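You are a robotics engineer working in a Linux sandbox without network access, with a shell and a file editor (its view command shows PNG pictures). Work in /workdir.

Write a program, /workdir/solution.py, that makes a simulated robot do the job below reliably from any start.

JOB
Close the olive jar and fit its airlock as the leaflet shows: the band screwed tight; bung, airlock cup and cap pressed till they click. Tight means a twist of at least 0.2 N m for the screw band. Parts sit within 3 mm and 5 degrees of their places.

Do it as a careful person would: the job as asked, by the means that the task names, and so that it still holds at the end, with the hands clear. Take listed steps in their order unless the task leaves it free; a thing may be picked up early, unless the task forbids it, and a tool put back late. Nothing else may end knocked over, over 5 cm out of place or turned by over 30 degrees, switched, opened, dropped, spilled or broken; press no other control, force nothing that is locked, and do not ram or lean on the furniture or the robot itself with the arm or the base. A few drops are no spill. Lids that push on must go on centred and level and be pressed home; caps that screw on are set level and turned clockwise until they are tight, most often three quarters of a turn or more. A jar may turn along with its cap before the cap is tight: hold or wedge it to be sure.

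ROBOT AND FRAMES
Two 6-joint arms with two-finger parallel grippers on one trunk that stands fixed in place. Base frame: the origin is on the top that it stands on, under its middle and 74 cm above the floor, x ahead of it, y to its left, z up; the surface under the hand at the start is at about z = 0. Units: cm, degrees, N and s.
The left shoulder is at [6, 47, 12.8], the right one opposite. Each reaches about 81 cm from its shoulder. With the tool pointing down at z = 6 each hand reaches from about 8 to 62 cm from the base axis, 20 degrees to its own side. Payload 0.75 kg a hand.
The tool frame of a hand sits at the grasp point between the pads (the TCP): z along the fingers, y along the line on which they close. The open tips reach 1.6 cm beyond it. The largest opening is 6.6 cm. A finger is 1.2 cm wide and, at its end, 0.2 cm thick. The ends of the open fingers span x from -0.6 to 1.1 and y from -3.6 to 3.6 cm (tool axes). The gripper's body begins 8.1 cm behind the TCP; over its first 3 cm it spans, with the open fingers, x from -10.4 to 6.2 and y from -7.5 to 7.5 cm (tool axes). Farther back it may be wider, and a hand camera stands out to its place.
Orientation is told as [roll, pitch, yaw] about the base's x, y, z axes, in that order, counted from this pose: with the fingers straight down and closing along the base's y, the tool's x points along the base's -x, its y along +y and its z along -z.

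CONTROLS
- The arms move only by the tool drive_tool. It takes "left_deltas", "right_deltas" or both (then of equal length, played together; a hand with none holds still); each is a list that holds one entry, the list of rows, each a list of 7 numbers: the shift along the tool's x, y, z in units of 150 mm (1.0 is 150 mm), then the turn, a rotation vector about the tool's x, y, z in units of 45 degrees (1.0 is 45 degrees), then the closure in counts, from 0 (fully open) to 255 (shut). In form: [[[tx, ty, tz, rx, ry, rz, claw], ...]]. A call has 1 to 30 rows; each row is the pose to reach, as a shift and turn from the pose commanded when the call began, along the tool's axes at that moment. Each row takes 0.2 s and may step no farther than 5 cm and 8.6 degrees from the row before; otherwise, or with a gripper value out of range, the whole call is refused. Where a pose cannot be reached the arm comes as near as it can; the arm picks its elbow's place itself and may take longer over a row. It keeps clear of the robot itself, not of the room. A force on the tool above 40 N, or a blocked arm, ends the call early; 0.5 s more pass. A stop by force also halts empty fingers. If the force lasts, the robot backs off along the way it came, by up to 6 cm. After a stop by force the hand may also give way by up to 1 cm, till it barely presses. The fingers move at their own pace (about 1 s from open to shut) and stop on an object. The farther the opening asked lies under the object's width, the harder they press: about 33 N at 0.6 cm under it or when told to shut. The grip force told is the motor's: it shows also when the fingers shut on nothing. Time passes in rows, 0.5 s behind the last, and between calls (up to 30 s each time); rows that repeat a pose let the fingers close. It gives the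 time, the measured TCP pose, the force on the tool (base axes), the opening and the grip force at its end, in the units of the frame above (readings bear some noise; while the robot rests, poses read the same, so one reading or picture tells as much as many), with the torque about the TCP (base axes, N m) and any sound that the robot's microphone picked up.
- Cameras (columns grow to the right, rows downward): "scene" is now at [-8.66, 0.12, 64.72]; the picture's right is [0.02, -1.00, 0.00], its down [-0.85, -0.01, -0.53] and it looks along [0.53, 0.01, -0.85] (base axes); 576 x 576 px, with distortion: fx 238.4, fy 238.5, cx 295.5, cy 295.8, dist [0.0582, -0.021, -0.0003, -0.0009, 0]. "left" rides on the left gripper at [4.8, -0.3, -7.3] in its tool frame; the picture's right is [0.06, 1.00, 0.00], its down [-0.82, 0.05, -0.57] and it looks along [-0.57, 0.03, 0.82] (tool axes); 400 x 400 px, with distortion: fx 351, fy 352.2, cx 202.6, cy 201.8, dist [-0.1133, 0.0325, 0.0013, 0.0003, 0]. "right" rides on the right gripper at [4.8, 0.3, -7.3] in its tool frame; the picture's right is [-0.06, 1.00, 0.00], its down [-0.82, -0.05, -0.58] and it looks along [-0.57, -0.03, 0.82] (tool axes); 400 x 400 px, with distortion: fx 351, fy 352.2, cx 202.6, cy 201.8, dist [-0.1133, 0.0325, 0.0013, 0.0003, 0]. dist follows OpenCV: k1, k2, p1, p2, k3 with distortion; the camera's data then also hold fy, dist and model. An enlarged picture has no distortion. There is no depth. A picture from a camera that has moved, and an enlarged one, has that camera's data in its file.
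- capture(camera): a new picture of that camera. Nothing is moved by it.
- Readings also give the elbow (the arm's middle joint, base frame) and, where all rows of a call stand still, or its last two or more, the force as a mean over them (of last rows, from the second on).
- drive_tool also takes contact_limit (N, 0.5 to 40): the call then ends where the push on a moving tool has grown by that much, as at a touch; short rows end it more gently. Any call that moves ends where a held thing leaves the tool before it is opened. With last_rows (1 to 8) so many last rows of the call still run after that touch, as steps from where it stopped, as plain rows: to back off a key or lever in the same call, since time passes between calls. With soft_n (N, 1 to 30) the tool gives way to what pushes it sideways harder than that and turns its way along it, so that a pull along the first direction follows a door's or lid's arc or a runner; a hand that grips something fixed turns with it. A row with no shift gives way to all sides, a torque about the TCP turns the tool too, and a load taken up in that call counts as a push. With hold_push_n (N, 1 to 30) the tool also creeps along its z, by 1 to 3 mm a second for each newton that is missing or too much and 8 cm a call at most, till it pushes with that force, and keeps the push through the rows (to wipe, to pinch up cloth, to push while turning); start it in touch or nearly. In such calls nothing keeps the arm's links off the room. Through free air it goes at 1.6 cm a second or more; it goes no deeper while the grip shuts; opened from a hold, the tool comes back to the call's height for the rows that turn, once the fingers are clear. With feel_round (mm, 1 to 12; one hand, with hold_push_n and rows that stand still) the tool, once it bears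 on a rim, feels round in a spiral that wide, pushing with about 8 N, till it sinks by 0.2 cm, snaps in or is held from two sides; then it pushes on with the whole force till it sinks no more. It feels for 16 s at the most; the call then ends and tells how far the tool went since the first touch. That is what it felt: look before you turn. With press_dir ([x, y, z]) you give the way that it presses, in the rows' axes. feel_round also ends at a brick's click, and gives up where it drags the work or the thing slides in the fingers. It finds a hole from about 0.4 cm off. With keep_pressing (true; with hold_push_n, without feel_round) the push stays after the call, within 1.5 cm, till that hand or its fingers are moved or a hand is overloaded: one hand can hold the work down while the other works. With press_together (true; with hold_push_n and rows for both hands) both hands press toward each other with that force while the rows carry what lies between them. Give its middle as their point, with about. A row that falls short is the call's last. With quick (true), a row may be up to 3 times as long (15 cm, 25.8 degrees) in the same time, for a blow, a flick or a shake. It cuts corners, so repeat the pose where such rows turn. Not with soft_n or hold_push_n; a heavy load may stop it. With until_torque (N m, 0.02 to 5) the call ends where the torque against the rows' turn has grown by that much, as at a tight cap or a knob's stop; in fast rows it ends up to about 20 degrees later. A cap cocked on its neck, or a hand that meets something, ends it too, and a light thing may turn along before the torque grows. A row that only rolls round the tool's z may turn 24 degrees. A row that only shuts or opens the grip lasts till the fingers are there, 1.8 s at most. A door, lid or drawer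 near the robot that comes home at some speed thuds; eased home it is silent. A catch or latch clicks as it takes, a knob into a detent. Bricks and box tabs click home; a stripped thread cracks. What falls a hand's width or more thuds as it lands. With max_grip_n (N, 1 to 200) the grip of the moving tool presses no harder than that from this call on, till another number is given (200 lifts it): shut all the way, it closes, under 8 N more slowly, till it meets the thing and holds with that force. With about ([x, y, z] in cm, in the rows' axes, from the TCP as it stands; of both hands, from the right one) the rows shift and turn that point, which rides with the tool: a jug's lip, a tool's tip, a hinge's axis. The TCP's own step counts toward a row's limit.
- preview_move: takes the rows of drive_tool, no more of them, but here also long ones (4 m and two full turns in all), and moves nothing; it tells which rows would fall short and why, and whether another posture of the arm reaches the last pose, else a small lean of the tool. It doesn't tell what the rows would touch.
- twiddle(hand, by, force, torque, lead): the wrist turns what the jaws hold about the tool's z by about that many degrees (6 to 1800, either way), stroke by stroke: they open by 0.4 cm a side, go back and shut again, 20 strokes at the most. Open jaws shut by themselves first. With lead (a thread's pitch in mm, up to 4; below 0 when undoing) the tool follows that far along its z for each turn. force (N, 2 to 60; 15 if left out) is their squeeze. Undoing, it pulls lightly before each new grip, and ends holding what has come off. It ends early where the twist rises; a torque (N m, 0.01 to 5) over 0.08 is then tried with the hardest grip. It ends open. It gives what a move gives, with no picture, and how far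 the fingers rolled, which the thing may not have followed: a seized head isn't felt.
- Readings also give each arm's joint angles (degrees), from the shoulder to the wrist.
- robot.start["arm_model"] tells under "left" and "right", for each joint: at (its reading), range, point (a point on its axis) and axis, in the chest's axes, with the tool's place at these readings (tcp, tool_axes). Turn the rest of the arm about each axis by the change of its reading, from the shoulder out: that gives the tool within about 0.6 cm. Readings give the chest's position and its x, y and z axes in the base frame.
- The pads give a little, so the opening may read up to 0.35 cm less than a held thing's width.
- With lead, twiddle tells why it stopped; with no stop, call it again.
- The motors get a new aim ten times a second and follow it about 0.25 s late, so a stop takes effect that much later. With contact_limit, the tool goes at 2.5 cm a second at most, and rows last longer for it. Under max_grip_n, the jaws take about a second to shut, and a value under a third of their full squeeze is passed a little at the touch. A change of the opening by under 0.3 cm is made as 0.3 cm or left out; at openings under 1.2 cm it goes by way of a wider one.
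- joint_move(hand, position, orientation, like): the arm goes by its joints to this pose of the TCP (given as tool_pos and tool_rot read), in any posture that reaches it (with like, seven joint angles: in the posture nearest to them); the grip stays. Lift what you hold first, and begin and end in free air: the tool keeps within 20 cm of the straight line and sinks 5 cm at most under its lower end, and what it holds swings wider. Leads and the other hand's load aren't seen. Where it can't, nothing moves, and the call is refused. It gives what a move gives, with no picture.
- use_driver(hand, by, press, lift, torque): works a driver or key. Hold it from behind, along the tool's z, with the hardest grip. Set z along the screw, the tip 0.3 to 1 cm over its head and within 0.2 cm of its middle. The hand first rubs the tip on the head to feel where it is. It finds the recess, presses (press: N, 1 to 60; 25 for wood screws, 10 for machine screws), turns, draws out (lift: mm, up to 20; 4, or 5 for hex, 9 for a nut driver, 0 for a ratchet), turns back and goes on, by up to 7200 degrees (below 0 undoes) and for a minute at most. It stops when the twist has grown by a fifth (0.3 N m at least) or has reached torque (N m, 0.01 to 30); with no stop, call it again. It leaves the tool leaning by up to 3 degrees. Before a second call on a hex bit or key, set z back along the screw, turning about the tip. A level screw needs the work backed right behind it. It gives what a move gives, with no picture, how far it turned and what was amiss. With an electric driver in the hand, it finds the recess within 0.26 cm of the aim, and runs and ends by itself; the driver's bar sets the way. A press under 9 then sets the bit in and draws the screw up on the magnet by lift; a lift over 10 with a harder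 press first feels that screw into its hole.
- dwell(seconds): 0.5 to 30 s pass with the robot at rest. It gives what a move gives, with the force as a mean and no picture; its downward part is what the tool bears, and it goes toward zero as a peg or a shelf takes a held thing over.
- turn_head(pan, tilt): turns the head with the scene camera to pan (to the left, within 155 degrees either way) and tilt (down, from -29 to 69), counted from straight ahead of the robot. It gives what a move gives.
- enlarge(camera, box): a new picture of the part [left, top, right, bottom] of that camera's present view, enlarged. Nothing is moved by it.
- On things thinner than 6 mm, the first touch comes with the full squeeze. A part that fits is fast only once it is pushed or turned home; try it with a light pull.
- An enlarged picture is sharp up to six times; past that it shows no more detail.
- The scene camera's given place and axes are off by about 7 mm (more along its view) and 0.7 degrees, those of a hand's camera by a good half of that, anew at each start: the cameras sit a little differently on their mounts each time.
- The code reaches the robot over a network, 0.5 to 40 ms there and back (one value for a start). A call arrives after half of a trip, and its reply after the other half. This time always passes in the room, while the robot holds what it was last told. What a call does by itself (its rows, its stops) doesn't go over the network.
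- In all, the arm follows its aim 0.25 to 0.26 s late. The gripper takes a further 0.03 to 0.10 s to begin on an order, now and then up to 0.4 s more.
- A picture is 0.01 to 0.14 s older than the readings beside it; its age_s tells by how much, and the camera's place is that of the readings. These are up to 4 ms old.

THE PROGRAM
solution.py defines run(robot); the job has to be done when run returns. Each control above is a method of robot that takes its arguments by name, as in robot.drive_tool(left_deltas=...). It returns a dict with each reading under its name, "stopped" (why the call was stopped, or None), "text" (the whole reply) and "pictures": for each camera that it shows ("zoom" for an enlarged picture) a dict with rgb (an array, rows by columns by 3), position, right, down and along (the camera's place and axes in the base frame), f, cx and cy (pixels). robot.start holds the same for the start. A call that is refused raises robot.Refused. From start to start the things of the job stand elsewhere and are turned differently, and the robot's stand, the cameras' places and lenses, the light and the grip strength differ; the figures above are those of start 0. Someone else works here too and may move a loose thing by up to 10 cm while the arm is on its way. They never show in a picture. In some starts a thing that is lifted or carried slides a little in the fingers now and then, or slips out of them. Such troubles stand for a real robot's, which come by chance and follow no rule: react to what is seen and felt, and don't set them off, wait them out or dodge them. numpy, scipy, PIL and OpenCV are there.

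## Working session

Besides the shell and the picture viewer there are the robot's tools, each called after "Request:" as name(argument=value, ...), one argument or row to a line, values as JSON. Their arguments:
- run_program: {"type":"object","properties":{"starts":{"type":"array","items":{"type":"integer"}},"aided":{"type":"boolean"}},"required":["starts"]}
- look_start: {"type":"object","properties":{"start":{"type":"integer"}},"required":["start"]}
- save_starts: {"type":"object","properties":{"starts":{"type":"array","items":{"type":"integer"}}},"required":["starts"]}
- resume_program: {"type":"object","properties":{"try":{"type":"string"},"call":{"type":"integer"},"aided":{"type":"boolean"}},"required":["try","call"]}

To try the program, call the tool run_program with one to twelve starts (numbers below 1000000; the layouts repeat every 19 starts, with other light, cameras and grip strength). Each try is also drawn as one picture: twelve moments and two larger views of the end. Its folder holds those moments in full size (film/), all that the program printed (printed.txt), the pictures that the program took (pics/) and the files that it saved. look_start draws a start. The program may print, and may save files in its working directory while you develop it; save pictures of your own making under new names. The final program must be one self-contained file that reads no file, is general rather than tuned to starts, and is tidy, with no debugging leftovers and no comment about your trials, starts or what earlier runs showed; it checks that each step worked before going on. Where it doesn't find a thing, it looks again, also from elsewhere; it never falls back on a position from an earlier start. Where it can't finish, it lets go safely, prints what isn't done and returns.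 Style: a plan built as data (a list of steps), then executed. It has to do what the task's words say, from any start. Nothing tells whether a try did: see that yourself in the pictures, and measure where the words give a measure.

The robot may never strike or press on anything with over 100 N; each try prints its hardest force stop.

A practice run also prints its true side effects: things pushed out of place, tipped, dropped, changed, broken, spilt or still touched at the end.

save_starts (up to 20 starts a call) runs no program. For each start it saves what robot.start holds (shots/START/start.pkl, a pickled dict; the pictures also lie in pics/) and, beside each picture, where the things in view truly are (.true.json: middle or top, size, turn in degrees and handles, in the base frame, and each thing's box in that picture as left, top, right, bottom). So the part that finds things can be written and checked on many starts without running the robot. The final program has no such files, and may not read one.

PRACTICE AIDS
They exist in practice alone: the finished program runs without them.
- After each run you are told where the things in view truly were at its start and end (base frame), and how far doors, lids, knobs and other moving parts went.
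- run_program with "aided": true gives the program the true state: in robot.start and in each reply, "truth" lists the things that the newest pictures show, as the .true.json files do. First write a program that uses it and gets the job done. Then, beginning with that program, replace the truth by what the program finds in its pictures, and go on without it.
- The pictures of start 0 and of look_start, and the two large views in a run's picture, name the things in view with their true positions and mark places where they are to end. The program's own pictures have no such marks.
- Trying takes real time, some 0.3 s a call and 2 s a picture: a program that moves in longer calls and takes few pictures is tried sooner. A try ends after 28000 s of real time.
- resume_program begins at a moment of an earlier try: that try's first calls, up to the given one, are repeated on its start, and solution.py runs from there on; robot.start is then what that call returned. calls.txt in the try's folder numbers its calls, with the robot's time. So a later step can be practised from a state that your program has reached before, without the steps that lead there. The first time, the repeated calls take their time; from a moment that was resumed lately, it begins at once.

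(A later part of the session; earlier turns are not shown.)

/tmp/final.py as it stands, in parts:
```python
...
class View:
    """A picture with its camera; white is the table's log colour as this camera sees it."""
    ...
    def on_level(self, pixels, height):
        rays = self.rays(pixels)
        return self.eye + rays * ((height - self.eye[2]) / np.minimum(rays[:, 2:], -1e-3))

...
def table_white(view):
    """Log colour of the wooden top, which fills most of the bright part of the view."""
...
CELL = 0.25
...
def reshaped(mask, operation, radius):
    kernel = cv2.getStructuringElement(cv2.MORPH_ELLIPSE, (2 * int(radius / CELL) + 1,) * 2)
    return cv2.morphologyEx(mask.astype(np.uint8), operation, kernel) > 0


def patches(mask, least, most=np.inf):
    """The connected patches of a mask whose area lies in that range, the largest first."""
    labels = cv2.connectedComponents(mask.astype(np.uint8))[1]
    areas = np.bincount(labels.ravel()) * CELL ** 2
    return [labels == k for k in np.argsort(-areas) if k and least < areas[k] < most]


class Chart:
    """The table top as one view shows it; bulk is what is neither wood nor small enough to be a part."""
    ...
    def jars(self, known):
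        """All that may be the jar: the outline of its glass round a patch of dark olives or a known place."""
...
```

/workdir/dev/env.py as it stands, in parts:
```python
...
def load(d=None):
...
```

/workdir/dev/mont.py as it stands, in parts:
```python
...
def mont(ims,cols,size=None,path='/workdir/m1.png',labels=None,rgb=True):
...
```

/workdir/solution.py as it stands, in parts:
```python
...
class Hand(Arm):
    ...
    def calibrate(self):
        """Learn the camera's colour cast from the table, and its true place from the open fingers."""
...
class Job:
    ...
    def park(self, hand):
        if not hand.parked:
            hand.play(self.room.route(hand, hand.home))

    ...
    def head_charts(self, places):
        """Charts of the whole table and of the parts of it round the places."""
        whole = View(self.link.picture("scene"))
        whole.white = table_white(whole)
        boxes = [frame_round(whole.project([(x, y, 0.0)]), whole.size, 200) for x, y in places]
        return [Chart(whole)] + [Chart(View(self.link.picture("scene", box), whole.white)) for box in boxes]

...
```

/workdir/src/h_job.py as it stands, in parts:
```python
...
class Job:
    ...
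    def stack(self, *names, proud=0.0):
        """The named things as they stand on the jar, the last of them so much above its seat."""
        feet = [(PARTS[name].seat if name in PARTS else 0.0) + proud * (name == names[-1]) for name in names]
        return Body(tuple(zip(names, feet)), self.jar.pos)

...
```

```bash
cd /workdir/dev && cat > l1.py <<'E'
from env import *
import os
rows=[]
for s in sorted(map(int,os.listdir('/workdir/shots'))):
    st=pickle.load(open(f'/workdir/shots/{s}/start.pkl','rb'))
    r=[s]
    for cam in ('scene','left','right'):
        v=View(st['pictures'][cam])
        grid=np.stack(np.meshgrid(*(np.arange(0,n,4) for n in v.size)),-1).reshape(-1,2)
        sp=v.on_level(grid,0.); top=(sp[:,0]>5)&(sp[:,0]<50)&(np.abs(sp[:,1])<38)
        px=v.rgb[::4,::4].reshape(-1,3)[top]; px=px[px[:,0]>100]
        r+=[*np.median(px,0).astype(int), int(100*(px[:,0]>=252).mean())]
    rows.append(r)
rows=np.array(rows); np.save('/tmp/light.npy',rows)
o=rows[np.argsort(-rows[:,2])]
print(len(o)); print(o[:40]); print(o[-8:])
for c in (6,10):
    o=rows[np.argsort(-rows[:,c])]; print(o[:14]); print(o[-4:])
E
python3 l1.py; cat mont.py
```

```text
239
[[ 63 255 254 212  86 178 149 100   0 222 194 136   2]
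 [124 254 239 173  69 254 219 158  61 214 187 134   0]
 [187 254 239 173  64 197 168 112   0 201 179 120   0]
 [196 253 222 158  55 227 195 132  19 218 187 131   0]
 [111 251 220 158  49 194 169 118   0 208 176 121   0]
 [182 251 213 145  49 228 193 138   0 212 186 123   0]
 [281 252 213 140  52 193 161 104   0 229 200 133   0]
 [106 253 211 137  60 231 194 128   0 231 196 126   0]
 [279 245 210 152  34 195 170 122   0 240 200 134  19]
 [268 242 209 147  23 220 181 119  11 246 205 135  42]
 [186 238 208 151  25 124 107  74   0 205 170 115   0]
 [255 238 207 143  10 241 192 132  24 240 208 142  21]
 [144 245 207 141  34 211 181 130   0 245 207 132  32]
 [298 244 205 143  27 205 161 103   0 209 188 127   0]
 [258 249 202 136  43 238 195 139   0 214 179 115   0]
 [145 242 201 133  34 187 157  99   0 198 154  94   0]
 [274 226 199 145   0 229 196 136   0 249 211 149  43]
 [135 243 199 133  33 200 165 105   0 215 178 116   0]
 [160 231 198 133  11 254 221 147  65 199 172 113   0]
 [261 233 198 134  18 203 171 110   2 201 169 115   0]
 [126 233 197 134  14 166 140  89   0 183 174 124   0]
 [131 231 197 138  15 186 162 108   0 183 158 112   0]
 [209 233 197 135   6 228 191 125  15 235 198 128  13]
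 [291 241 196 129  32 193 167 105   0 192 164 106   0]
 [167 238 196 134  22 232 193 124  22 232 188 122   5]
 [224 230 195 131  10 183 151  96   0 229 194 125   1]
 [265 236 195 132  20 204 162 103   0 217 174 115   0]
 [235 238 194 124  22 178 151  97   0 211 171 105   0]
 [248 235 194 123  28 214 175 108  18 191 160  98   0]
 [159 234 193 132  10 189 153  98   0 216 185 120   0]
 [173 249 193 127  43 199 153  94   0 212 172 111   0]
 [  5 231 193 134   9 215 185 128   8 225 187 130   0]
 [283 222 193 144   7 184 164 121   0 184 161 117   0]
 [127 237 193 134   5 201 170 112   0 187 166 112   0]
 [123 228 192 137   8 213 182 128   0 208 169 121   3]
 [180 229 192 133   6 216 177 116   1 235 199 139  16]
 [ 15 204 192 135   0 183 155 103   0 212 174 117   4]
 [190 221 192 139   1 221 198 142  18 213 180 130   1]
 [219 224 192 133   4 225 187 130   2 246 206 141  34]
 [198 231 192 131  13 210 168 114   0 207 174 111   0]]
[[103 178 146  99   0 191 151  96   0 189 162 104   0]
 [295 171 145  99   0 221 186 133   1 205 177 122   0]
 [129 172 145  97   0 180 150  99   0 159 129  85   0]
 [  0 173 145  99   0 165 136  87   0 182 152 101   0]
 [ 38 177 144  96   0 190 156 102   0 179 157 106   0]
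 [225 176 143  91   0 191 150  92   0 162 132  84   0]
 [181 169 142 101   0 201 161 115   0 175 147 100   0]
 [250 164 134  87   0 150 126  89   0 176 141  96   0]]
[[242 207 175 118   0 255 254 187  80 213 168 109   0]
 [293 202 160  99   0 255 222 145  79 253 207 128  54]
 [160 231 198 133  11 254 221 147  65 199 172 113   0]
 [124 254 239 173  69 254 219 158  61 214 187 134   0]
 [ 12 216 179 122   0 247 205 134  44 183 150  98   0]
 [  8 217 173 114   0 242 203 134  11 215 176 113   0]
 [217 198 170 120   0 236 199 136   8 176 147  96   0]
 [190 221 192 139   1 221 198 142  18 213 180 130   1]
 [ 11 223 184 120   1 240 197 127  12 231 191 119   4]
 [274 226 199 145   0 229 196 136   0 249 211 149  43]
 [296 221 177 112   5 243 196 134  30 218 176 111   0]
 [196 253 222 158  55 227 195 132  19 218 187 131   0]
 [206 208 181 128   0 217 195 136  14 243 211 145  36]
 [ 24 221 179 119   0 227 195 129  19 251 208 138  48]]
[[207 212 176 123   1 137 120  87   0 197 160 109   0]
 [288 212 173 118   1 145 116  79   0 193 161 113   0]
 [186 238 208 151  25 124 107  74   0 205 170 115   0]
 [156 199 161 108   0 110  91  59   0 204 174 115   0]]
[[165 238 190 125  18 195 153  94   0 254 218 135  68]
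 [184 216 184 134   0 199 166 114   1 248 213 148  42]
 [149 211 172 115   0 191 152  95   0 253 212 142  60]
 [206 208 181 128   0 217 195 136  14 243 211 145  36]
 [274 226 199 145   0 229 196 136   0 249 211 149  43]
 [255 238 207 143  10 241 192 132  24 240 208 142  21]
 [ 24 221 179 119   0 227 195 129  19 251 208 138  48]
 [144 245 207 141  34 211 181 130   0 245 207 132  32]
 [293 202 160  99   0 255 222 145  79 253 207 128  54]
 [219 224 192 133   4 225 187 130   2 246 206 141  34]
 [268 242 209 147  23 220 181 119  11 246 205 135  42]
 [197 216 190 135   0 187 156 102   0 241 203 133  26]
 [284 212 188 136   0 197 171 122   0 213 203 151   0]
 [ 36 231 185 124  14 192 154  99   0 252 202 128  53]]
[[ 25 181 164 114   0 164 137  85   0 160 131  83   0]
 [212 201 164 106   2 176 156 110   0 159 131  87   0]
 [129 172 145  97   0 180 150  99   0 159 129  85   0]
 [218 202 162 110   0 187 156 109   0 149 120  81   0]]
import cv2,numpy as np
def mont(ims,cols,size=None,path='/workdir/m1.png',labels=None,rgb=True):
    out=[]
    for i,im in enumerate(ims):
        im=np.ascontiguousarray(im[...,::-1] if rgb else im).astype(np.uint8)
        if size: im=cv2.resize(im,(size,size),interpolation=cv2.INTER_AREA if size<im.shape[0] else cv2.INTER_CUBIC)
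        if labels: cv2.putText(im,str(labels[i]),(4,16),0,0.5,(0,0,0),3); cv2.putText(im,str(labels[i]),(4,16),0,0.5,(255,255,255),1)
        out.append(im)
    while len(out)%cols: out.append(np.zeros_like(out[0]))
    cv2.imwrite(path,np.vstack([np.hstack(out[i:i+cols]) for i in range(0,len(out),cols)]))
```

```bash
cd /workdir/dev && cat > l2.py <<'E'
from env import *
ims=[];lab=[]
for s,c in ((63,'scene'),(124,'scene'),(187,'scene'),(196,'scene'),(242,'left'),(293,'left'),(165,'right'),(156,'left')):
    st=pickle.load(open(f'/workdir/shots/{s}/start.pkl','rb')); ims.append(st['pictures'][c]['rgb']); lab.append(f'{s} {c}')
    v=View(st['pictures'][c]); print(s,c,table_white(v))
mont(ims,4,400,labels=lab)
E
python3 l2.py
```

```text
63 scene [ 0.01 -0.27  5.56]
124 scene [ 0.05 -0.3   5.56]
187 scene [ 0.06 -0.3   5.56]
196 scene [ 0.13 -0.31  5.56]
242 left [ 0.   -0.33  5.56]
293 left [ 0.16 -0.42  5.56]
165 right [ 0.15 -0.45  5.56]
156 left [ 0.18 -0.45  4.73]
```

View /workdir/m1.png

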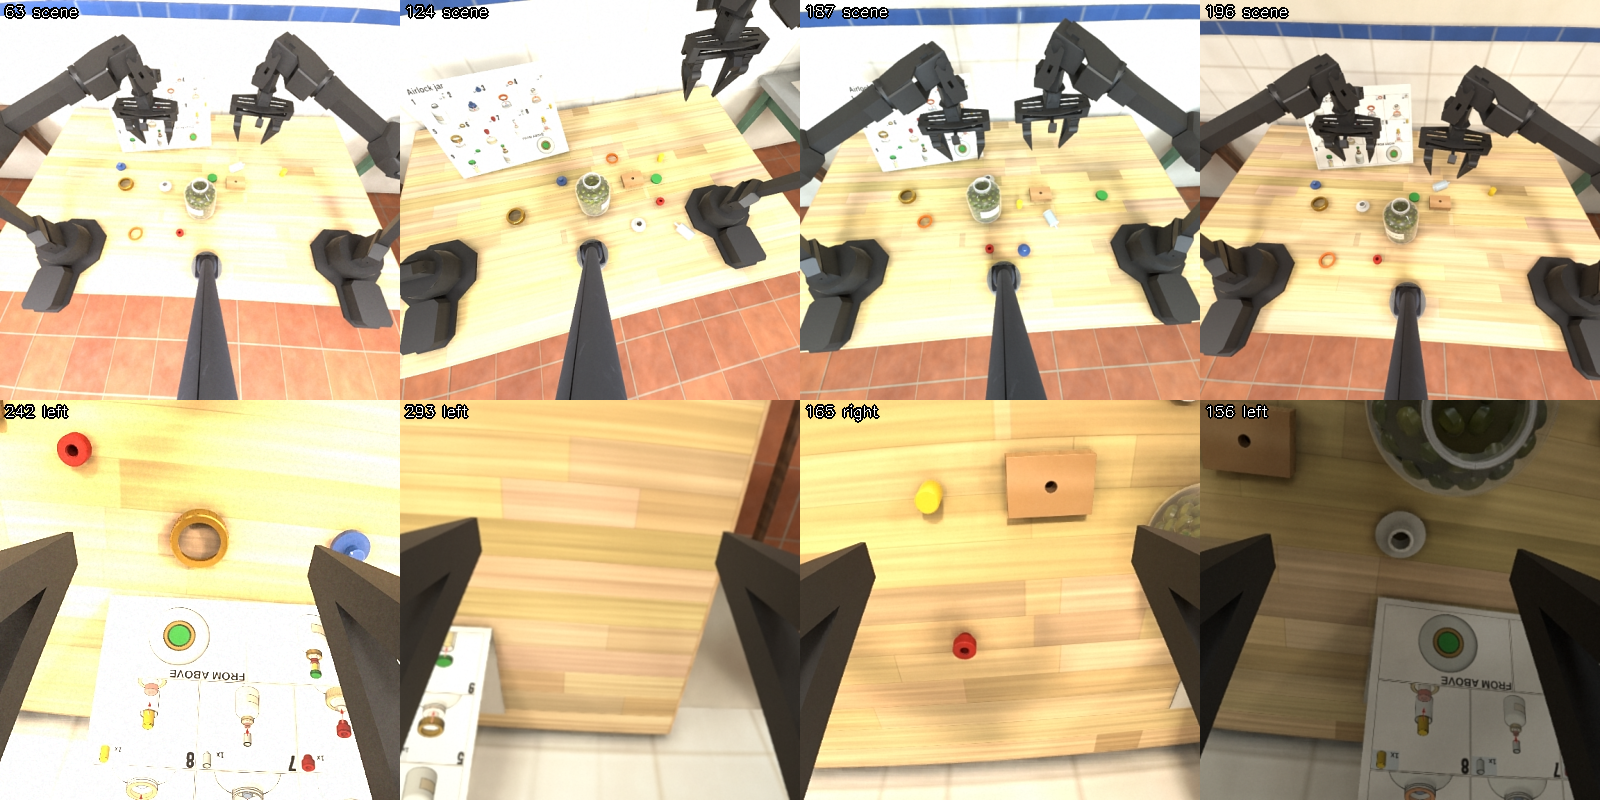

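```bash
cd /workdir/dev && cat > l3.py <<'E'
from env import *
d='/workdir/runs/054_start63/pics/'
def pic(p):
    j=json.load(open(p+'.json')); j['rgb']=cv2.imread(p+'.png')[...,::-1].copy(); return j
ims=[]
for n in ('009_left','012_left','016_right'):
    v=View(pic(d+n)); v.white=table_white(v); c=Chart(v); print(v.white, v.eye)
    ol=c.seen & (c.light < -0.55) & (np.abs(c.blue) < 0.25) & (np.abs(c.red + 0.13) < 0.17)
    o2=reshaped(reshaped(ol, cv2.MORPH_CLOSE, 1.0), cv2.MORPH_OPEN, 3.0)
    print([(p.sum()*CELL**2,np.median(c.red[p]),c.seen[reshaped(p, cv2.MORPH_DILATE, 2.0)].all()) for p in patches(o2,5)])
    print(c.jars([]))
    ims.append(v.rgb); ims.append(np.dstack([ol*255,o2*255,c.seen*100])[::-1,::-1])
mont(ims,4,400)
E
python3 l3.py
```

```text
[ 0.15 -0.32  5.39] [19.13 11.89 36.28]
[(np.float64(156.3125), np.float32(-0.1200943), np.False_), (np.float64(101.1875), np.float32(-0.051248074), np.False_), (np.float64(92.75), np.float32(-0.012106538), np.False_), (np.float64(52.625), np.float32(-0.05216503), np.False_)]
[]
[ 0.16 -0.37  5.38] [31.12 19.69 37.08]
[(np.float64(83.6875), np.float32(-0.066179514), np.False_), (np.float64(52.625), np.float32(-0.08820987), np.False_), (np.float64(31.375), np.float32(-0.068149805), np.False_)]
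[]
[ 0.14 -0.34  5.38] [ 30.8  -18.93  36.7 ]
[(np.float64(81.5), np.float32(-0.050715923), np.False_), (np.float64(76.4375), np.float32(-0.07927799), np.False_)]
[]
```

View /workdir/m1.png

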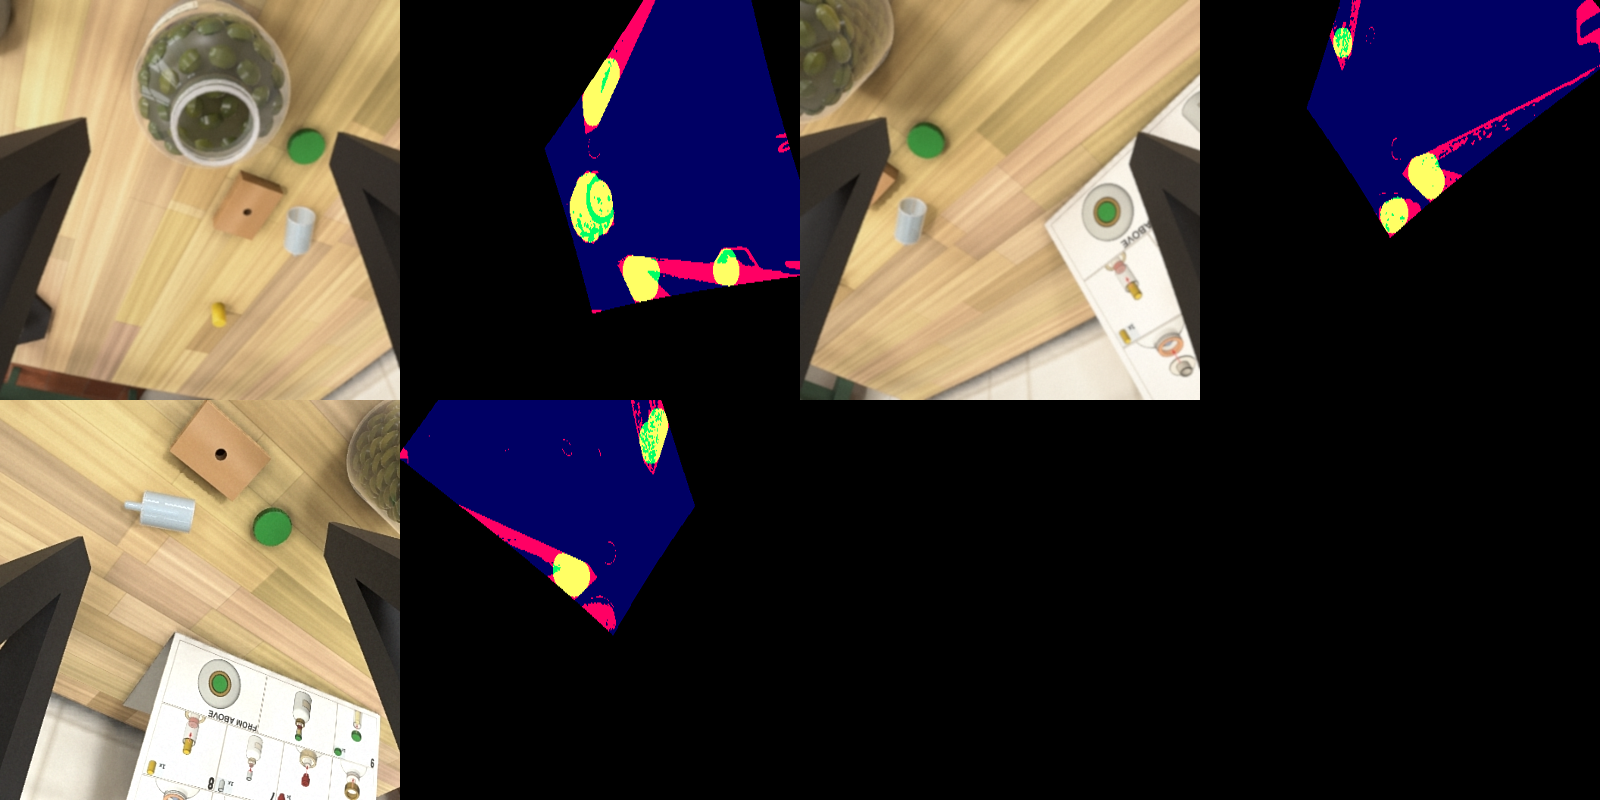

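```bash
cd /workdir/dev && cat dbg.py | head -120; cat > x_survey.py <<'E'
def run(robot):
    job=Job(robot)
    for hand in job.hands: job.park(hand)
    job.head_charts([(24.0, y) for y in (0.0, 28.0, -28.0)])
    for hand in job.hands: hand.calibrate(); print(hand.side, hand.mount.round(2), hand.camera.white.round(2))
E
cd /workdir; cat src/[a-y]_*.py dev/x_survey.py > solution.py
```

```text
import pickle, sys, time, traceback
np.set_printoptions(precision=2, suppress=True, linewidth=160)
LOG=open('log.txt','w'); SAVED=[]; CTX={'tag':'','link':None,'n':0}
def pr(*a): print(f"[{CTX['n']} {CTX['link'].state['t'] if CTX['link'] else 0:.0f}]",*a,file=LOG,flush=True)
KEY={'olive jar':'jar','stoneware weight':'weight','rubber seal':'seal','lid with a hole':'lid','airlock float':'float','screw band':'band','rubber bung':'bung','airlock cup':'cup','airlock cap':'cap','airlock holder':'holder','leaflet':'leaflet'}
def plain(v): return dict(vars(v)) if hasattr(v,'pos') else [plain(x) for x in v] if isinstance(v,(list,tuple)) and v and hasattr(v[0],'pos') else v
def keep(tag,view,**kw): SAVED.append(dict(tag=tag,n=CTX['n'],view=dict(vars(view)),**{k:plain(v) for k,v in kw.items()}))
def dump(): pickle.dump(SAVED,open('saved.pkl','wb'))
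def show(h,tag=''):
    s=h.link.state
    pr(tag,'p',h.pos,'F',h.reading('contact_force'),s.get(h.side+'_mean force'),'M',h.reading('moment'),'w',h.opening,h.reading('grasp_force'))
_fit=fit
def fit(view,model,reach,depth,lean,others=()):
    out=_fit(view,model,reach,depth,lean,others); name='+'.join(n for n,_ in model.parts) if hasattr(model,'parts') else 'fingers'
    keep(name,view,guess=model,body=out,others=list(others),args=(reach,depth,lean))
    pr(f'  fit#{len(SAVED)-1}',name,'moved',out.middle-model.middle,'turn',swing(model.axis,out.axis) if hasattr(model,'parts') else '','at',out.pos,f'sup {out.support:.2f}', f'fill {fill(view,out,others):.2f}' if hasattr(model,'parts') else '', f'rel {others[0].pos-out.at(others[0].pos[2]-out.pos[2])}' if others else '')
    return out
_call=Link.call
def call(self,name,**a):
    CTX['link']=self; CTX['n']+=1
    r=_call(self,name,**a)
    if r.get('stopped'): pr('STOP',r['stopped'])
    if name not in('capture','enlarge'):
        lines=[l for l in r['text'].split('\n') if not l.startswith(('left_','right_','t:','chest','head','stopped in')) and l.strip() and 'joints allow' not in l]
        if lines: pr('TEXT',' | '.join(lines)[:400])
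    if 'truth' in r and name in('capture','enlarge'):
        T={KEY[t['name']]:t for t in r['truth']}; CTX.setdefault('T',{}).update(T); J=CTX['T'].get('jar')
        if J:
            near=[f"{k} {np.array(t['centre'])-flat(J['centre'])} tilt {t['tilt']}"+(f" yaw {t['yaw']}" if k=='band' else '') for k,t in T.items() if t['centre'][2]>10 and k!='leaflet']
            if 'jar' in T and T['jar']['centre']+[T['jar']['yaw'],T['jar']['tilt']]!=CTX.get('J'): CTX['J']=T['jar']['centre']+[T['jar']['yaw'],T['jar']['tilt']]; near.append(f"JAR {CTX['J']}")
            near=[x for x in near if x not in CTX.get('near',[])]; CTX['near']=CTX.get('near',[])[-12:]+near
            if near: pr('   TRUE','; '.join(near))
    return r
Link.call=call
def traced(cls,*names):
    for n in names:
        def wrap_(f,n=n):
            def g(self,*a,**k):
                pr(n,*[x.side if isinstance(x,Hand) else x.name if isinstance(x,Part) else x for x in a if isinstance(x,(str,int,float,Hand,Part))])
                return f(self,*a,**k)
            return g
        if hasattr(cls,n): setattr(cls,n,wrap_(getattr(cls,n)))
traced(Job,'take','align','relay','put','screw','press','in_place','start_afresh','centre','flatten','click','set_down','approach','come_over')
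_gauge=Job.gauge
def gauge(self,h,n):
    x,m,b=_gauge(self,h,n); pr('GAUGE',n.name,'held' if h.load else 'free',m,f'slant {b:.1f} sup {x.support:.2f} w {h.opening}'); return x,m,b
Job.gauge=gauge
_bear=Hand.bear_down
def bear(self,depth,force=0.0):
    p=self.pos; r=_bear(self,depth,force); pr(f'bear {depth:.2f} {force} went',self.pos-p,'F',self.reading('contact_force')); return r
Hand.bear_down=bear
_feel=Hand.feel
def feel(self,w):
    p=self.pos; _feel(self,w); pr(f'FEEL {w} went',self.pos-p)
Hand.feel=feel
_play=Hand.play
def play(self,poses,**o):
    r=_play(self,poses,**o)
    if 'until_torque' in o: show(self,f'STROKE q6 {self.joints[5]}')
    return r
Hand.play=play
_survey=Job.survey
def survey(self):
    _survey(self); pr('SURVEY',' '.join(f"{n}{b.middle[:2]}s{b.slant:.0f}:{b.support:.2f}" for n,b in self.room.things.items()),'fix',len(self.room.fixtures))
Job.survey=survey
_init=Trouble.__init__
def tinit(self,*a): Exception.__init__(self,*a); pr('TROUBLE',*a)
Trouble.__init__=tinit
_parts=Chart.parts; _jars=Chart.jars
def quiet(f):
    def g(self,*a):
        global fit
        loud=fit; fit=_fit
        if f is _parts: keep('chart',self.view)
        try: return f(self,*a)
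        finally: fit=loud
    return g
Chart.parts=quiet(_parts); Chart.jars=quiet(_jars)

def from_truth(job,things):
    T={KEY[t['name']]:t for t in things}; cols=[]
    for n,t in T.items():
        c=np.array(t['centre'],float)
        if n=='leaflet':
            for a in np.arange(-21,21.1,3):
                for b in np.arange(-9,9.1,3): cols.append((*(c+a*heading(t['yaw'])+b*heading(t['yaw']+90))[:2],2,26.5*(1-abs(b)/9.65)))
        elif n=='holder': cols+=[(c[0],c[1]+d,3.4,2.2) for d in(-1.5,1.5)]
        elif n=='cup' and t['tilt']>45: ax=heading(t['yaw']+CUPSIGN); job.room.things[n]=Body(((n,0.),),c-3.5*ax,ax)
        else: job.room.things[n]=Body(((n,0.),),flat(c))
    job.room.fixtures=np.array(cols)
CUPSIGN=-90
def resumed(robot):
    if 'arm_model' not in robot.start:
        robot.start['arm_model']={'left':{'point':[0,[6,47,0]]},'right':{'point':[0,[6,-47,0]]}}
    if len(robot.start.get('pictures',()))<3:
        robot.start['pictures']={s:robot.capture(camera=s)['pictures'][s] for s in('left','right','scene')}
    return robot
def midjob(robot,upto):
    job=Job(robot); names=list(PARTS); job.placed=names[:names.index(upto)]; job.clicks={n:-1 for n in job.placed}
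    job.room.stack_top=max([16.5]+[PARTS[n].seat+SHAPES[n].height for n in job.placed])
    T={KEY[t['name']]:t for t in robot.capture(camera='scene')['truth']}
    for h in job.hands:
        if not h.parked: h.grip(6.6); h.shift(4*UP)
    job.room.things={'jar':Body((('jar',0.),),flat(T['jar']['centre']))}
    job.survey()
    for h in job.hands: h.grip(6.6); h.calibrate()
    return job
def experiment(f):
    def run(robot):
        try: f(resumed(robot))
        except Exception: pr(traceback.format_exc()); print(traceback.format_exc()[-400:])
        finally: dump()
    return run
_nudge=Hand.nudge
def nudge(self,s):
    p=self.pos; n=CTX['n']; _nudge(self,s); pr('NUDGE',s,'went',self.pos-p,'calls',CTX['n']-n)
Hand.nudge=nudge
```

Request:
run_program(
  starts=[124,187,196,111,182,281,106,242,293,165,156,250],
  aided=true,
)

```text
start 124: the program ran to its end; ended at 4 s after 8 calls; force stops 0; side effects: none; picture: runs/065_start124/film.png
truly, at the start (base frame, cm): olive jar middle [19.6, -4.5, 8.3], turned -38.0 degrees; stoneware weight middle [31.6, 6.3, 1.3], turned 93.0 degrees; rubber seal middle [37.8, -15.8, 0.4], turned 16.0 degrees; lid with a hole middle [7.3, -17.9, 1.1], turned 111.0 degrees; airlock float middle [32.7, -35.2, 1.7], turned 37.0 degrees; screw band middle [20.3, 24.1, 0.9], turned -84.0 degrees; rubber bung middle [13.8, -28.1, 1.3], turned -131.0 degrees; airlock cup middle [1.9, -32.0, 1.8], turned -53.0 degrees; airlock cap middle [24.1, -30.6, 0.6], turned 20.0 degrees; airlock holder middle [25.5, -21.0, 1.1], turned -90.0 degrees; leaflet middle [53.0, 23.1, 13.3], turned -83.0 degrees
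truly, at the end (base frame, cm): olive jar middle [19.6, -4.5, 8.3], turned -38.0 degrees; stoneware weight middle [31.6, 6.3, 1.3], turned 93.0 degrees; rubber seal middle [37.8, -15.8, 0.4], turned 16.0 degrees; lid with a hole middle [7.3, -17.9, 1.1], turned 111.0 degrees; airlock float middle [32.7, -35.2, 1.7], turned 37.0 degrees; screw band middle [20.3, 24.1, 0.9], turned -84.0 degrees; rubber bung middle [13.8, -28.1, 1.3], turned -131.0 degrees; airlock cup middle [1.9, -32.0, 1.8], turned -53.0 degrees; airlock cap middle [24.1, -30.6, 0.6], turned 20.0 degrees; airlock holder middle [25.5, -21.0, 1.1], turned -90.0 degrees; leaflet middle [53.0, 23.1, 13.3], turned -83.0 degrees
left [ 0.21 -0.06 -0.3 ] [ 0.16 -0.38  5.49]
right [-0.73  0.3   0.57] [ 0.11 -0.32  5.56]

start 187: the program ran to its end; ended at 7 s after 8 calls; force stops 0; side effects: none; picture: runs/065_start187/film.png
truly, at the start (base frame, cm): olive jar middle [25.4, 5.2, 8.3], turned -68.0 degrees; stoneware weight middle [9.1, -7.2, 1.3], turned 123.0 degrees; rubber seal middle [21.9, 27.1, 0.4], turned -94.0 degrees; lid with a hole middle [39.3, 4.2, 1.1], turned 176.0 degrees; airlock float middle [26.3, -7.4, 1.7], turned -73.0 degrees; screw band middle [32.9, 35.1, 0.9], turned -68.0 degrees; rubber bung middle [9.8, 4.2, 1.3], turned 146.0 degrees; airlock cup middle [18.8, -18.3, 1.8], turned 115.0 degrees; airlock cap middle [28.9, -39.8, 0.6], turned -92.0 degrees; airlock holder middle [30.5, -16.0, 1.1], turned -90.0 degrees; leaflet middle [58.8, 28.1, 13.3], turned -81.0 degrees
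truly, at the end (base frame, cm): olive jar middle [25.4, 5.2, 8.3], turned -68.0 degrees; stoneware weight middle [9.1, -7.2, 1.3], turned 123.0 degrees; rubber seal middle [21.9, 27.1, 0.4], turned -94.0 degrees; lid with a hole middle [39.3, 4.2, 1.1], turned 176.0 degrees; airlock float middle [26.3, -7.4, 1.7], turned -73.0 degrees; screw band middle [32.9, 35.1, 0.9], turned -68.0 degrees; rubber bung middle [9.8, 4.2, 1.3], turned 146.0 degrees; airlock cup middle [18.8, -18.3, 1.8], turned 115.0 degrees; airlock cap middle [28.9, -39.8, 0.6], turned -92.0 degrees; leaflet middle [58.8, 28.1, 13.3], turned -81.0 degrees; airlock holder middle [30.5, -16.0, 1.1], turned -90.0 degrees
left [-0.43 -0.19 -0.41] [ 0.16 -0.42  5.22]
right [-0.49 -0.04 -0.37] [ 0.1  -0.39  5.31]

start 196: the program ran to its end; ended at 7 s after 8 calls; force stops 0; side effects: none; picture: runs/065_start196/film.png
truly, at the start (base frame, cm): olive jar middle [23.5, 3.2, 8.3], turned -113.0 degrees; stoneware weight middle [42.1, 39.9, 1.3], turned -113.0 degrees; rubber seal middle [11.4, 26.7, 0.4], turned -106.0 degrees; lid with a hole middle [32.7, 18.8, 1.1], turned 166.0 degrees; airlock float middle [41.5, -31.8, 1.7], turned -125.0 degrees; screw band middle [32.8, 35.4, 0.9], turned 73.0 degrees; rubber bung middle [11.9, 10.2, 1.3], turned -87.0 degrees; airlock cup middle [43.9, -12.3, 1.8], turned -148.0 degrees; airlock cap middle [38.1, -1.0, 0.6], turned -75.0 degrees; airlock holder middle [35.5, -11.0, 1.1], turned -90.0 degrees; leaflet middle [63.8, 22.2, 13.3], turned -81.0 degrees
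truly, at the end (base frame, cm): olive jar middle [23.5, 3.2, 8.3], turned -113.0 degrees; stoneware weight middle [42.1, 39.9, 1.3], turned -113.0 degrees; rubber seal middle [11.4, 26.7, 0.4], turned -106.0 degrees; lid with a hole middle [32.7, 18.8, 1.1], turned 166.0 degrees; airlock float middle [41.5, -31.8, 1.7], turned -125.0 degrees; screw band middle [32.8, 35.4, 0.9], turned 73.0 degrees; rubber bung middle [11.9, 10.2, 1.3], turned -87.0 degrees; airlock cup middle [43.9, -12.3, 1.8], turned -148.0 degrees; airlock cap middle [38.1, -1.0, 0.6], turned -75.0 degrees; airlock holder middle [35.5, -11.0, 1.1], turned -90.0 degrees
left [-0.15  0.53  0.09] [ 0.12 -0.35  5.55]
right [-0.99 -0.2  -0.01] [ 0.12 -0.33  5.48]

start 111: the program ran to its end; ended at 7 s after 8 calls; force stops 0; side effects: none; picture: runs/065_start111/film.png
truly, at the start (base frame, cm): olive jar middle [25.4, 5.1, 8.3], turned -68.0 degrees; stoneware weight middle [9.1, -7.2, 1.3], turned 123.0 degrees; rubber seal middle [21.9, 27.1, 0.4], turned -94.0 degrees; lid with a hole middle [39.3, 4.2, 1.1], turned 176.0 degrees; airlock float middle [26.3, -7.4, 1.7], turned -73.0 degrees; screw band middle [32.9, 35.1, 0.9], turned -68.0 degrees; rubber bung middle [9.8, 4.2, 1.3], turned 146.0 degrees; airlock cup middle [18.8, -18.3, 1.8], turned 115.0 degrees; airlock cap middle [28.9, -39.8, 0.6], turned -92.0 degrees; airlock holder middle [30.5, -16.0, 1.1], turned -90.0 degrees; leaflet middle [58.8, 28.1, 13.3], turned -81.0 degrees
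truly, at the end (base frame, cm): olive jar middle [25.4, 5.1, 8.3], turned -68.0 degrees; stoneware weight middle [9.1, -7.2, 1.3], turned 123.0 degrees; rubber seal middle [21.9, 27.1, 0.4], turned -94.0 degrees; lid with a hole middle [39.3, 4.2, 1.1], turned 176.0 degrees; airlock float middle [26.3, -7.4, 1.7], turned -73.0 degrees; screw band middle [32.9, 35.1, 0.9], turned -68.0 degrees; rubber bung middle [9.8, 4.2, 1.3], turned 146.0 degrees; airlock cup middle [18.8, -18.3, 1.8], turned 115.0 degrees; airlock cap middle [28.9, -39.8, 0.6], turned -92.0 degrees; leaflet middle [58.8, 28.1, 13.3], turned -81.0 degrees; airlock holder middle [30.5, -16.0, 1.1], turned -90.0 degrees
left [-0.4  -0.15  0.1 ] [ 0.13 -0.38  5.11]
right [-1.04  0.58  0.53] [ 0.15 -0.37  5.38]

start 182: the program ran to its end; ended at 5 s after 8 calls; force stops 0; side effects: none; picture: runs/065_start182/film.png
truly, at the start (base frame, cm): olive jar middle [27.9, -6.1, 8.3], turned -101.0 degrees; stoneware weight middle [14.6, -19.1, 1.3], turned -106.0 degrees; rubber seal middle [27.0, 30.2, 0.4], turned -1.0 degrees; lid with a hole middle [39.1, 15.9, 1.1], turned 92.0 degrees; airlock float middle [7.2, -20.1, 1.7], turned 162.0 degrees; screw band middle [40.0, -2.3, 0.9], turned -165.0 degrees; rubber bung middle [53.2, -34.3, 1.3], turned 44.0 degrees; airlock cup middle [48.6, -15.3, 1.8], turned -63.0 degrees; airlock cap middle [22.1, -27.8, 0.6], turned -99.0 degrees; airlock holder middle [35.5, -21.0, 1.1], turned -90.0 degrees; leaflet middle [63.7, 19.7, 13.3], turned -99.0 degrees
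truly, at the end (base frame, cm): olive jar middle [27.9, -6.1, 8.3], turned -101.0 degrees; stoneware weight middle [14.6, -19.1, 1.3], turned -106.0 degrees; rubber seal middle [27.0, 30.2, 0.4], turned -1.0 degrees; lid with a hole middle [39.1, 15.9, 1.1], turned 92.0 degrees; airlock float middle [7.2, -20.1, 1.7], turned 162.0 degrees; screw band middle [40.0, -2.3, 0.9], turned -165.0 degrees; rubber bung middle [53.2, -34.3, 1.3], turned 44.0 degrees; airlock cup middle [48.6, -15.3, 1.8], turned -63.0 degrees; airlock cap middle [22.1, -27.8, 0.6], turned -99.0 degrees; airlock holder middle [35.5, -21.0, 1.1], turned -90.0 degrees
left [-0.51  0.11  0.99] [ 0.16 -0.43  5.22]
right [ 0.39 -0.01 -0.37] [ 0.12 -0.38  5.43]

start 281: the program ran to its end; ended at 7 s after 8 calls; force stops 0; side effects: none; picture: runs/065_start281/film.png
truly, at the start (base frame, cm): olive jar middle [30.4, -3.0, 8.3], turned -150.0 degrees; stoneware weight middle [17.9, 6.8, 1.3], turned 53.0 degrees; rubber seal middle [31.3, 9.8, 0.4], turned -83.0 degrees; lid with a hole middle [48.5, -15.6, 1.1], turned 140.0 degrees; airlock float middle [19.7, -14.2, 1.7], turned -104.0 degrees; screw band middle [15.2, 19.0, 0.9], turned 57.0 degrees; rubber bung middle [42.8, 6.6, 1.3], turned 146.0 degrees; airlock cup middle [28.8, -42.5, 1.8], turned -51.0 degrees; airlock cap middle [12.4, -11.8, 0.6], turned 42.0 degrees; airlock holder middle [35.5, -21.0, 1.1], turned -90.0 degrees; leaflet middle [67.1, 17.5, 13.3], turned -83.0 degrees
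truly, at the end (base frame, cm): olive jar middle [30.4, -3.0, 8.3], turned -150.0 degrees; stoneware weight middle [17.9, 6.8, 1.3], turned 53.0 degrees; rubber seal middle [31.3, 9.8, 0.4], turned -83.0 degrees; lid with a hole middle [48.5, -15.6, 1.1], turned 140.0 degrees; airlock float middle [19.7, -14.2, 1.7], turned -104.0 degrees; screw band middle [15.2, 19.0, 0.9], turned 57.0 degrees; rubber bung middle [42.8, 6.6, 1.3], turned 146.0 degrees; airlock cup middle [28.8, -42.5, 1.8], turned -51.0 degrees; airlock cap middle [12.4, -11.8, 0.6], turned 42.0 degrees; airlock holder middle [35.5, -21.0, 1.1], turned -90.0 degrees
left [-0.23 -0.27 -0.12] [ 0.15 -0.4   5.49]
right [ 0.52  0.   -0.57] [ 0.12 -0.37  5.44]

start 106: the program ran to its end; ended at 5 s after 8 calls; force stops 0; side effects: none; picture: runs/065_start106/film.png
truly, at the start (base frame, cm): olive jar middle [27.9, -6.1, 8.3], turned -101.0 degrees; stoneware weight middle [14.6, -19.1, 1.3], turned -106.0 degrees; rubber seal middle [27.0, 30.2, 0.4], turned -1.0 degrees; lid with a hole middle [39.1, 15.9, 1.1], turned 92.0 degrees; airlock float middle [7.2, -20.1, 1.7], turned 162.0 degrees; screw band middle [40.0, -2.3, 0.9], turned -165.0 degrees; rubber bung middle [53.2, -34.3, 1.3], turned 44.0 degrees; airlock cup middle [48.6, -15.3, 1.8], turned -63.0 degrees; airlock cap middle [22.1, -27.8, 0.6], turned -99.0 degrees; airlock holder middle [35.5, -21.0, 1.1], turned -90.0 degrees
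truly, at the end (base frame, cm): olive jar middle [27.9, -6.1, 8.3], turned -101.0 degrees; stoneware weight middle [14.6, -19.1, 1.3], turned -106.0 degrees; rubber seal middle [27.0, 30.2, 0.4], turned -1.0 degrees; lid with a hole middle [39.1, 15.9, 1.1], turned 92.0 degrees; airlock float middle [7.2, -20.1, 1.7], turned 162.0 degrees; screw band middle [40.0, -2.3, 0.9], turned -165.0 degrees; rubber bung middle [53.2, -34.3, 1.3], turned 44.0 degrees; airlock cup middle [48.6, -15.3, 1.8], turned -63.0 degrees; airlock cap middle [22.1, -27.8, 0.6], turned -99.0 degrees; airlock holder middle [35.5, -21.0, 1.1], turned -90.0 degrees
left [-0.41 -0.03  0.2 ] [ 0.17 -0.42  5.48]
right [-0.76  0.15  0.54] [ 0.15 -0.4   5.39]

start 242: the program ran to its end; ended at 7 s after 8 calls; force stops 0; side effects: none; picture: runs/065_start242/film.png
truly, at the start (base frame, cm): olive jar middle [21.8, 5.1, 8.3], turned -43.0 degrees; stoneware weight middle [43.1, 28.3, 1.3], turned -103.0 degrees; rubber seal middle [4.0, 32.7, 0.4], turned 42.0 degrees; lid with a hole middle [8.6, 10.5, 1.1], turned 178.0 degrees; airlock float middle [27.6, -23.7, 1.7], turned 172.0 degrees; screw band middle [43.7, 12.1, 0.9], turned 83.0 degrees; rubber bung middle [35.5, 0.1, 1.3], turned -24.0 degrees; airlock cup middle [48.6, -7.0, 1.8], turned 79.0 degrees; airlock cap middle [14.0, -16.6, 0.6], turned 103.0 degrees; airlock holder middle [30.5, -11.0, 1.1], turned -90.0 degrees; leaflet middle [60.6, 23.8, 13.3], turned -87.0 degrees
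truly, at the end (base frame, cm): olive jar middle [21.8, 5.1, 8.3], turned -43.0 degrees; stoneware weight middle [43.1, 28.3, 1.3], turned -103.0 degrees; rubber seal middle [4.0, 32.7, 0.4], turned 42.0 degrees; lid with a hole middle [8.6, 10.5, 1.1], turned 178.0 degrees; airlock float middle [27.6, -23.7, 1.7], turned 172.0 degrees; screw band middle [43.7, 12.1, 0.9], turned 83.0 degrees; rubber bung middle [35.5, 0.1, 1.3], turned -24.0 degrees; airlock cup middle [48.6, -7.0, 1.8], turned 79.0 degrees; airlock cap middle [14.0, -16.6, 0.6], turned 103.0 degrees; leaflet middle [60.6, 23.8, 13.3], turned -87.0 degrees; airlock holder middle [30.5, -11.0, 1.1], turned -90.0 degrees
left [-0.33  0.26  0.23] [ 0.   -0.23  5.56]
right [-0.44 -0.26 -0.49] [ 0.21 -0.43  5.46]

start 293: the program ran to its end; ended at 2 s after 7 calls; force stops 0; side effects: none; picture: runs/065_start293/film.png
truly, at the start (base frame, cm): olive jar middle [27.6, -8.0, 8.3], turned -98.0 degrees; stoneware weight middle [12.9, 2.6, 1.3], turned 97.0 degrees; rubber seal middle [38.6, 0.2, 0.4], turned -93.0 degrees; lid with a hole middle [14.3, 29.9, 1.1], turned -12.0 degrees; airlock float middle [26.2, -34.2, 1.7], turned 27.0 degrees; screw band middle [38.4, 15.5, 0.9], turned 5.0 degrees; rubber bung middle [37.5, -32.8, 1.3], turned 27.0 degrees; airlock cup middle [45.3, -8.3, 1.8], turned 167.0 degrees; airlock cap middle [18.8, -21.5, 0.6], turned -34.0 degrees; airlock holder middle [35.5, -21.0, 1.1], turned -90.0 degrees
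truly, at the end (base frame, cm): olive jar middle [27.6, -8.0, 8.3], turned -98.0 degrees; stoneware weight middle [12.9, 2.6, 1.3], turned 97.0 degrees; rubber seal middle [38.6, 0.2, 0.4], turned -93.0 degrees; lid with a hole middle [14.3, 29.9, 1.1], turned -12.0 degrees; airlock float middle [26.2, -34.2, 1.7], turned 27.0 degrees; screw band middle [38.4, 15.5, 0.9], turned 5.0 degrees; rubber bung middle [37.5, -32.8, 1.3], turned 27.0 degrees; airlock cup middle [45.3, -8.3, 1.8], turned 167.0 degrees; airlock cap middle [18.8, -21.5, 0.6], turned -34.0 degrees; airlock holder middle [35.5, -21.0, 1.1], turned -90.0 degrees
left [-0.71  0.13  0.16] [ 0.18 -0.42  5.5 ]
right [-1.2  -0.61  0.67] [ 0.19 -0.45  5.56]

start 165: the program ran to its end; ended at 7 s after 8 calls; force stops 0; side effects: none; picture: runs/065_start165/film.png
truly, at the start (base frame, cm): olive jar middle [41.7, 5.1, 8.3], turned 17.0 degrees; stoneware weight middle [19.9, -7.4, 1.3], turned 83.0 degrees; rubber seal middle [41.8, 19.4, 0.4], turned -33.0 degrees; lid with a hole middle [26.1, 1.3, 1.1], turned 16.0 degrees; airlock float middle [35.9, -22.2, 1.7], turned -161.0 degrees; screw band middle [31.1, 40.0, 0.9], turned -33.0 degrees; rubber bung middle [54.0, -20.7, 1.3], turned -98.0 degrees; airlock cup middle [26.4, 15.6, 1.8], turned 99.0 degrees; airlock cap middle [16.1, -23.5, 0.6], turned -17.0 degrees; airlock holder middle [35.5, -11.0, 1.1], turned -90.0 degrees; leaflet middle [61.6, 30.4, 13.3], turned -92.0 degrees
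truly, at the end (base frame, cm): olive jar middle [41.7, 5.1, 8.3], turned 17.0 degrees; stoneware weight middle [19.9, -7.4, 1.3], turned 83.0 degrees; rubber seal middle [41.8, 19.4, 0.4], turned -33.0 degrees; lid with a hole middle [26.1, 1.3, 1.1], turned 16.0 degrees; airlock float middle [35.9, -22.2, 1.7], turned -161.0 degrees; screw band middle [31.1, 40.0, 0.9], turned -33.0 degrees; rubber bung middle [54.0, -20.7, 1.3], turned -98.0 degrees; airlock cup middle [26.4, 15.6, 1.8], turned 99.0 degrees; airlock cap middle [16.1, -23.5, 0.6], turned -17.0 degrees; leaflet middle [61.6, 30.4, 13.3], turned -92.0 degrees; airlock holder middle [35.5, -11.0, 1.1], turned -90.0 degrees
left [-0.33 -0.3  -0.48] [ 0.22 -0.45  5.51]
right [-0.88 -0.05  1.15] [ 0.06 -0.42  5.56]

start 156: the program ran to its end; ended at 7 s after 8 calls; force stops 0; side effects: none; picture: runs/065_start156/film.png
truly, at the start (base frame, cm): olive jar middle [24.5, 10.4, 8.3], turned 9.0 degrees; stoneware weight middle [24.0, 27.7, 1.3], turned 175.0 degrees; rubber seal middle [9.1, 25.2, 0.4], turned -80.0 degrees; lid with a hole middle [38.2, 8.9, 1.1], turned 15.0 degrees; airlock float middle [13.2, -20.2, 1.7], turned -71.0 degrees; screw band middle [28.1, 36.6, 0.9], turned 87.0 degrees; rubber bung middle [15.6, -10.1, 1.3], turned 3.0 degrees; airlock cup middle [35.4, -18.6, 1.8], turned -22.0 degrees; airlock cap middle [23.3, -32.5, 0.6], turned 102.0 degrees; airlock holder middle [30.5, -6.0, 1.1], turned -90.0 degrees; leaflet middle [56.2, 28.3, 13.3], turned -91.0 degrees
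truly, at the end (base frame, cm): olive jar middle [24.5, 10.4, 8.3], turned 9.0 degrees; stoneware weight middle [24.0, 27.7, 1.3], turned 175.0 degrees; rubber seal middle [9.1, 25.2, 0.4], turned -80.0 degrees; lid with a hole middle [38.2, 8.9, 1.1], turned 15.0 degrees; airlock float middle [13.2, -20.2, 1.7], turned -71.0 degrees; screw band middle [28.1, 36.6, 0.9], turned 87.0 degrees; rubber bung middle [15.6, -10.1, 1.3], turned 3.0 degrees; airlock cup middle [35.4, -18.6, 1.8], turned -22.0 degrees; airlock cap middle [23.3, -32.5, 0.6], turned 102.0 degrees; leaflet middle [56.2, 28.3, 13.3], turned -91.0 degrees
left [-0.35  0.25  0.45] [ 0.16 -0.46  4.75]
right [-0.16  0.05 -0.21] [ 0.14 -0.4   5.5 ]

start 250: the program ran to its end; ended at 7 s after 8 calls; force stops 0; side effects: none; picture: runs/065_start250/film.png
truly, at the start (base frame, cm): olive jar middle [30.0, 2.2, 8.3], turned 95.0 degrees; stoneware weight middle [27.4, 18.5, 1.3], turned -40.0 degrees; rubber seal middle [18.6, 24.5, 0.4], turned 110.0 degrees; lid with a hole middle [10.9, 8.9, 1.1], turned 177.0 degrees; airlock float middle [17.8, 3.7, 1.7], turned -43.0 degrees; screw band middle [22.5, 35.8, 0.9], turned -10.0 degrees; rubber bung middle [23.0, -27.5, 1.3], turned 99.0 degrees; airlock cup middle [7.6, -15.1, 1.8], turned 94.0 degrees; airlock cap middle [23.4, -20.8, 0.6], turned -115.0 degrees; airlock holder middle [20.5, -11.0, 1.1], turned -90.0 degrees; leaflet middle [47.2, 36.8, 13.3], turned -103.0 degrees
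truly, at the end (base frame, cm): olive jar middle [30.0, 2.2, 8.3], turned 95.0 degrees; stoneware weight middle [27.4, 18.5, 1.3], turned -40.0 degrees; rubber seal middle [18.6, 24.5, 0.4], turned 110.0 degrees; lid with a hole middle [10.9, 8.9, 1.1], turned 177.0 degrees; airlock float middle [17.8, 3.7, 1.7], turned -43.0 degrees; screw band middle [22.5, 35.8, 0.9], turned -10.0 degrees; rubber bung middle [23.0, -27.5, 1.3], turned 99.0 degrees; airlock cup middle [7.6, -15.1, 1.8], turned 94.0 degrees; airlock cap middle [23.4, -20.8, 0.6], turned -115.0 degrees; leaflet middle [47.2, 36.8, 13.3], turned -103.0 degrees
left [-0.38 -0.45  0.22] [ 0.15 -0.43  5.21]
right [-0.55 -0.32  0.34] [ 0.21 -0.39  5.19]
```

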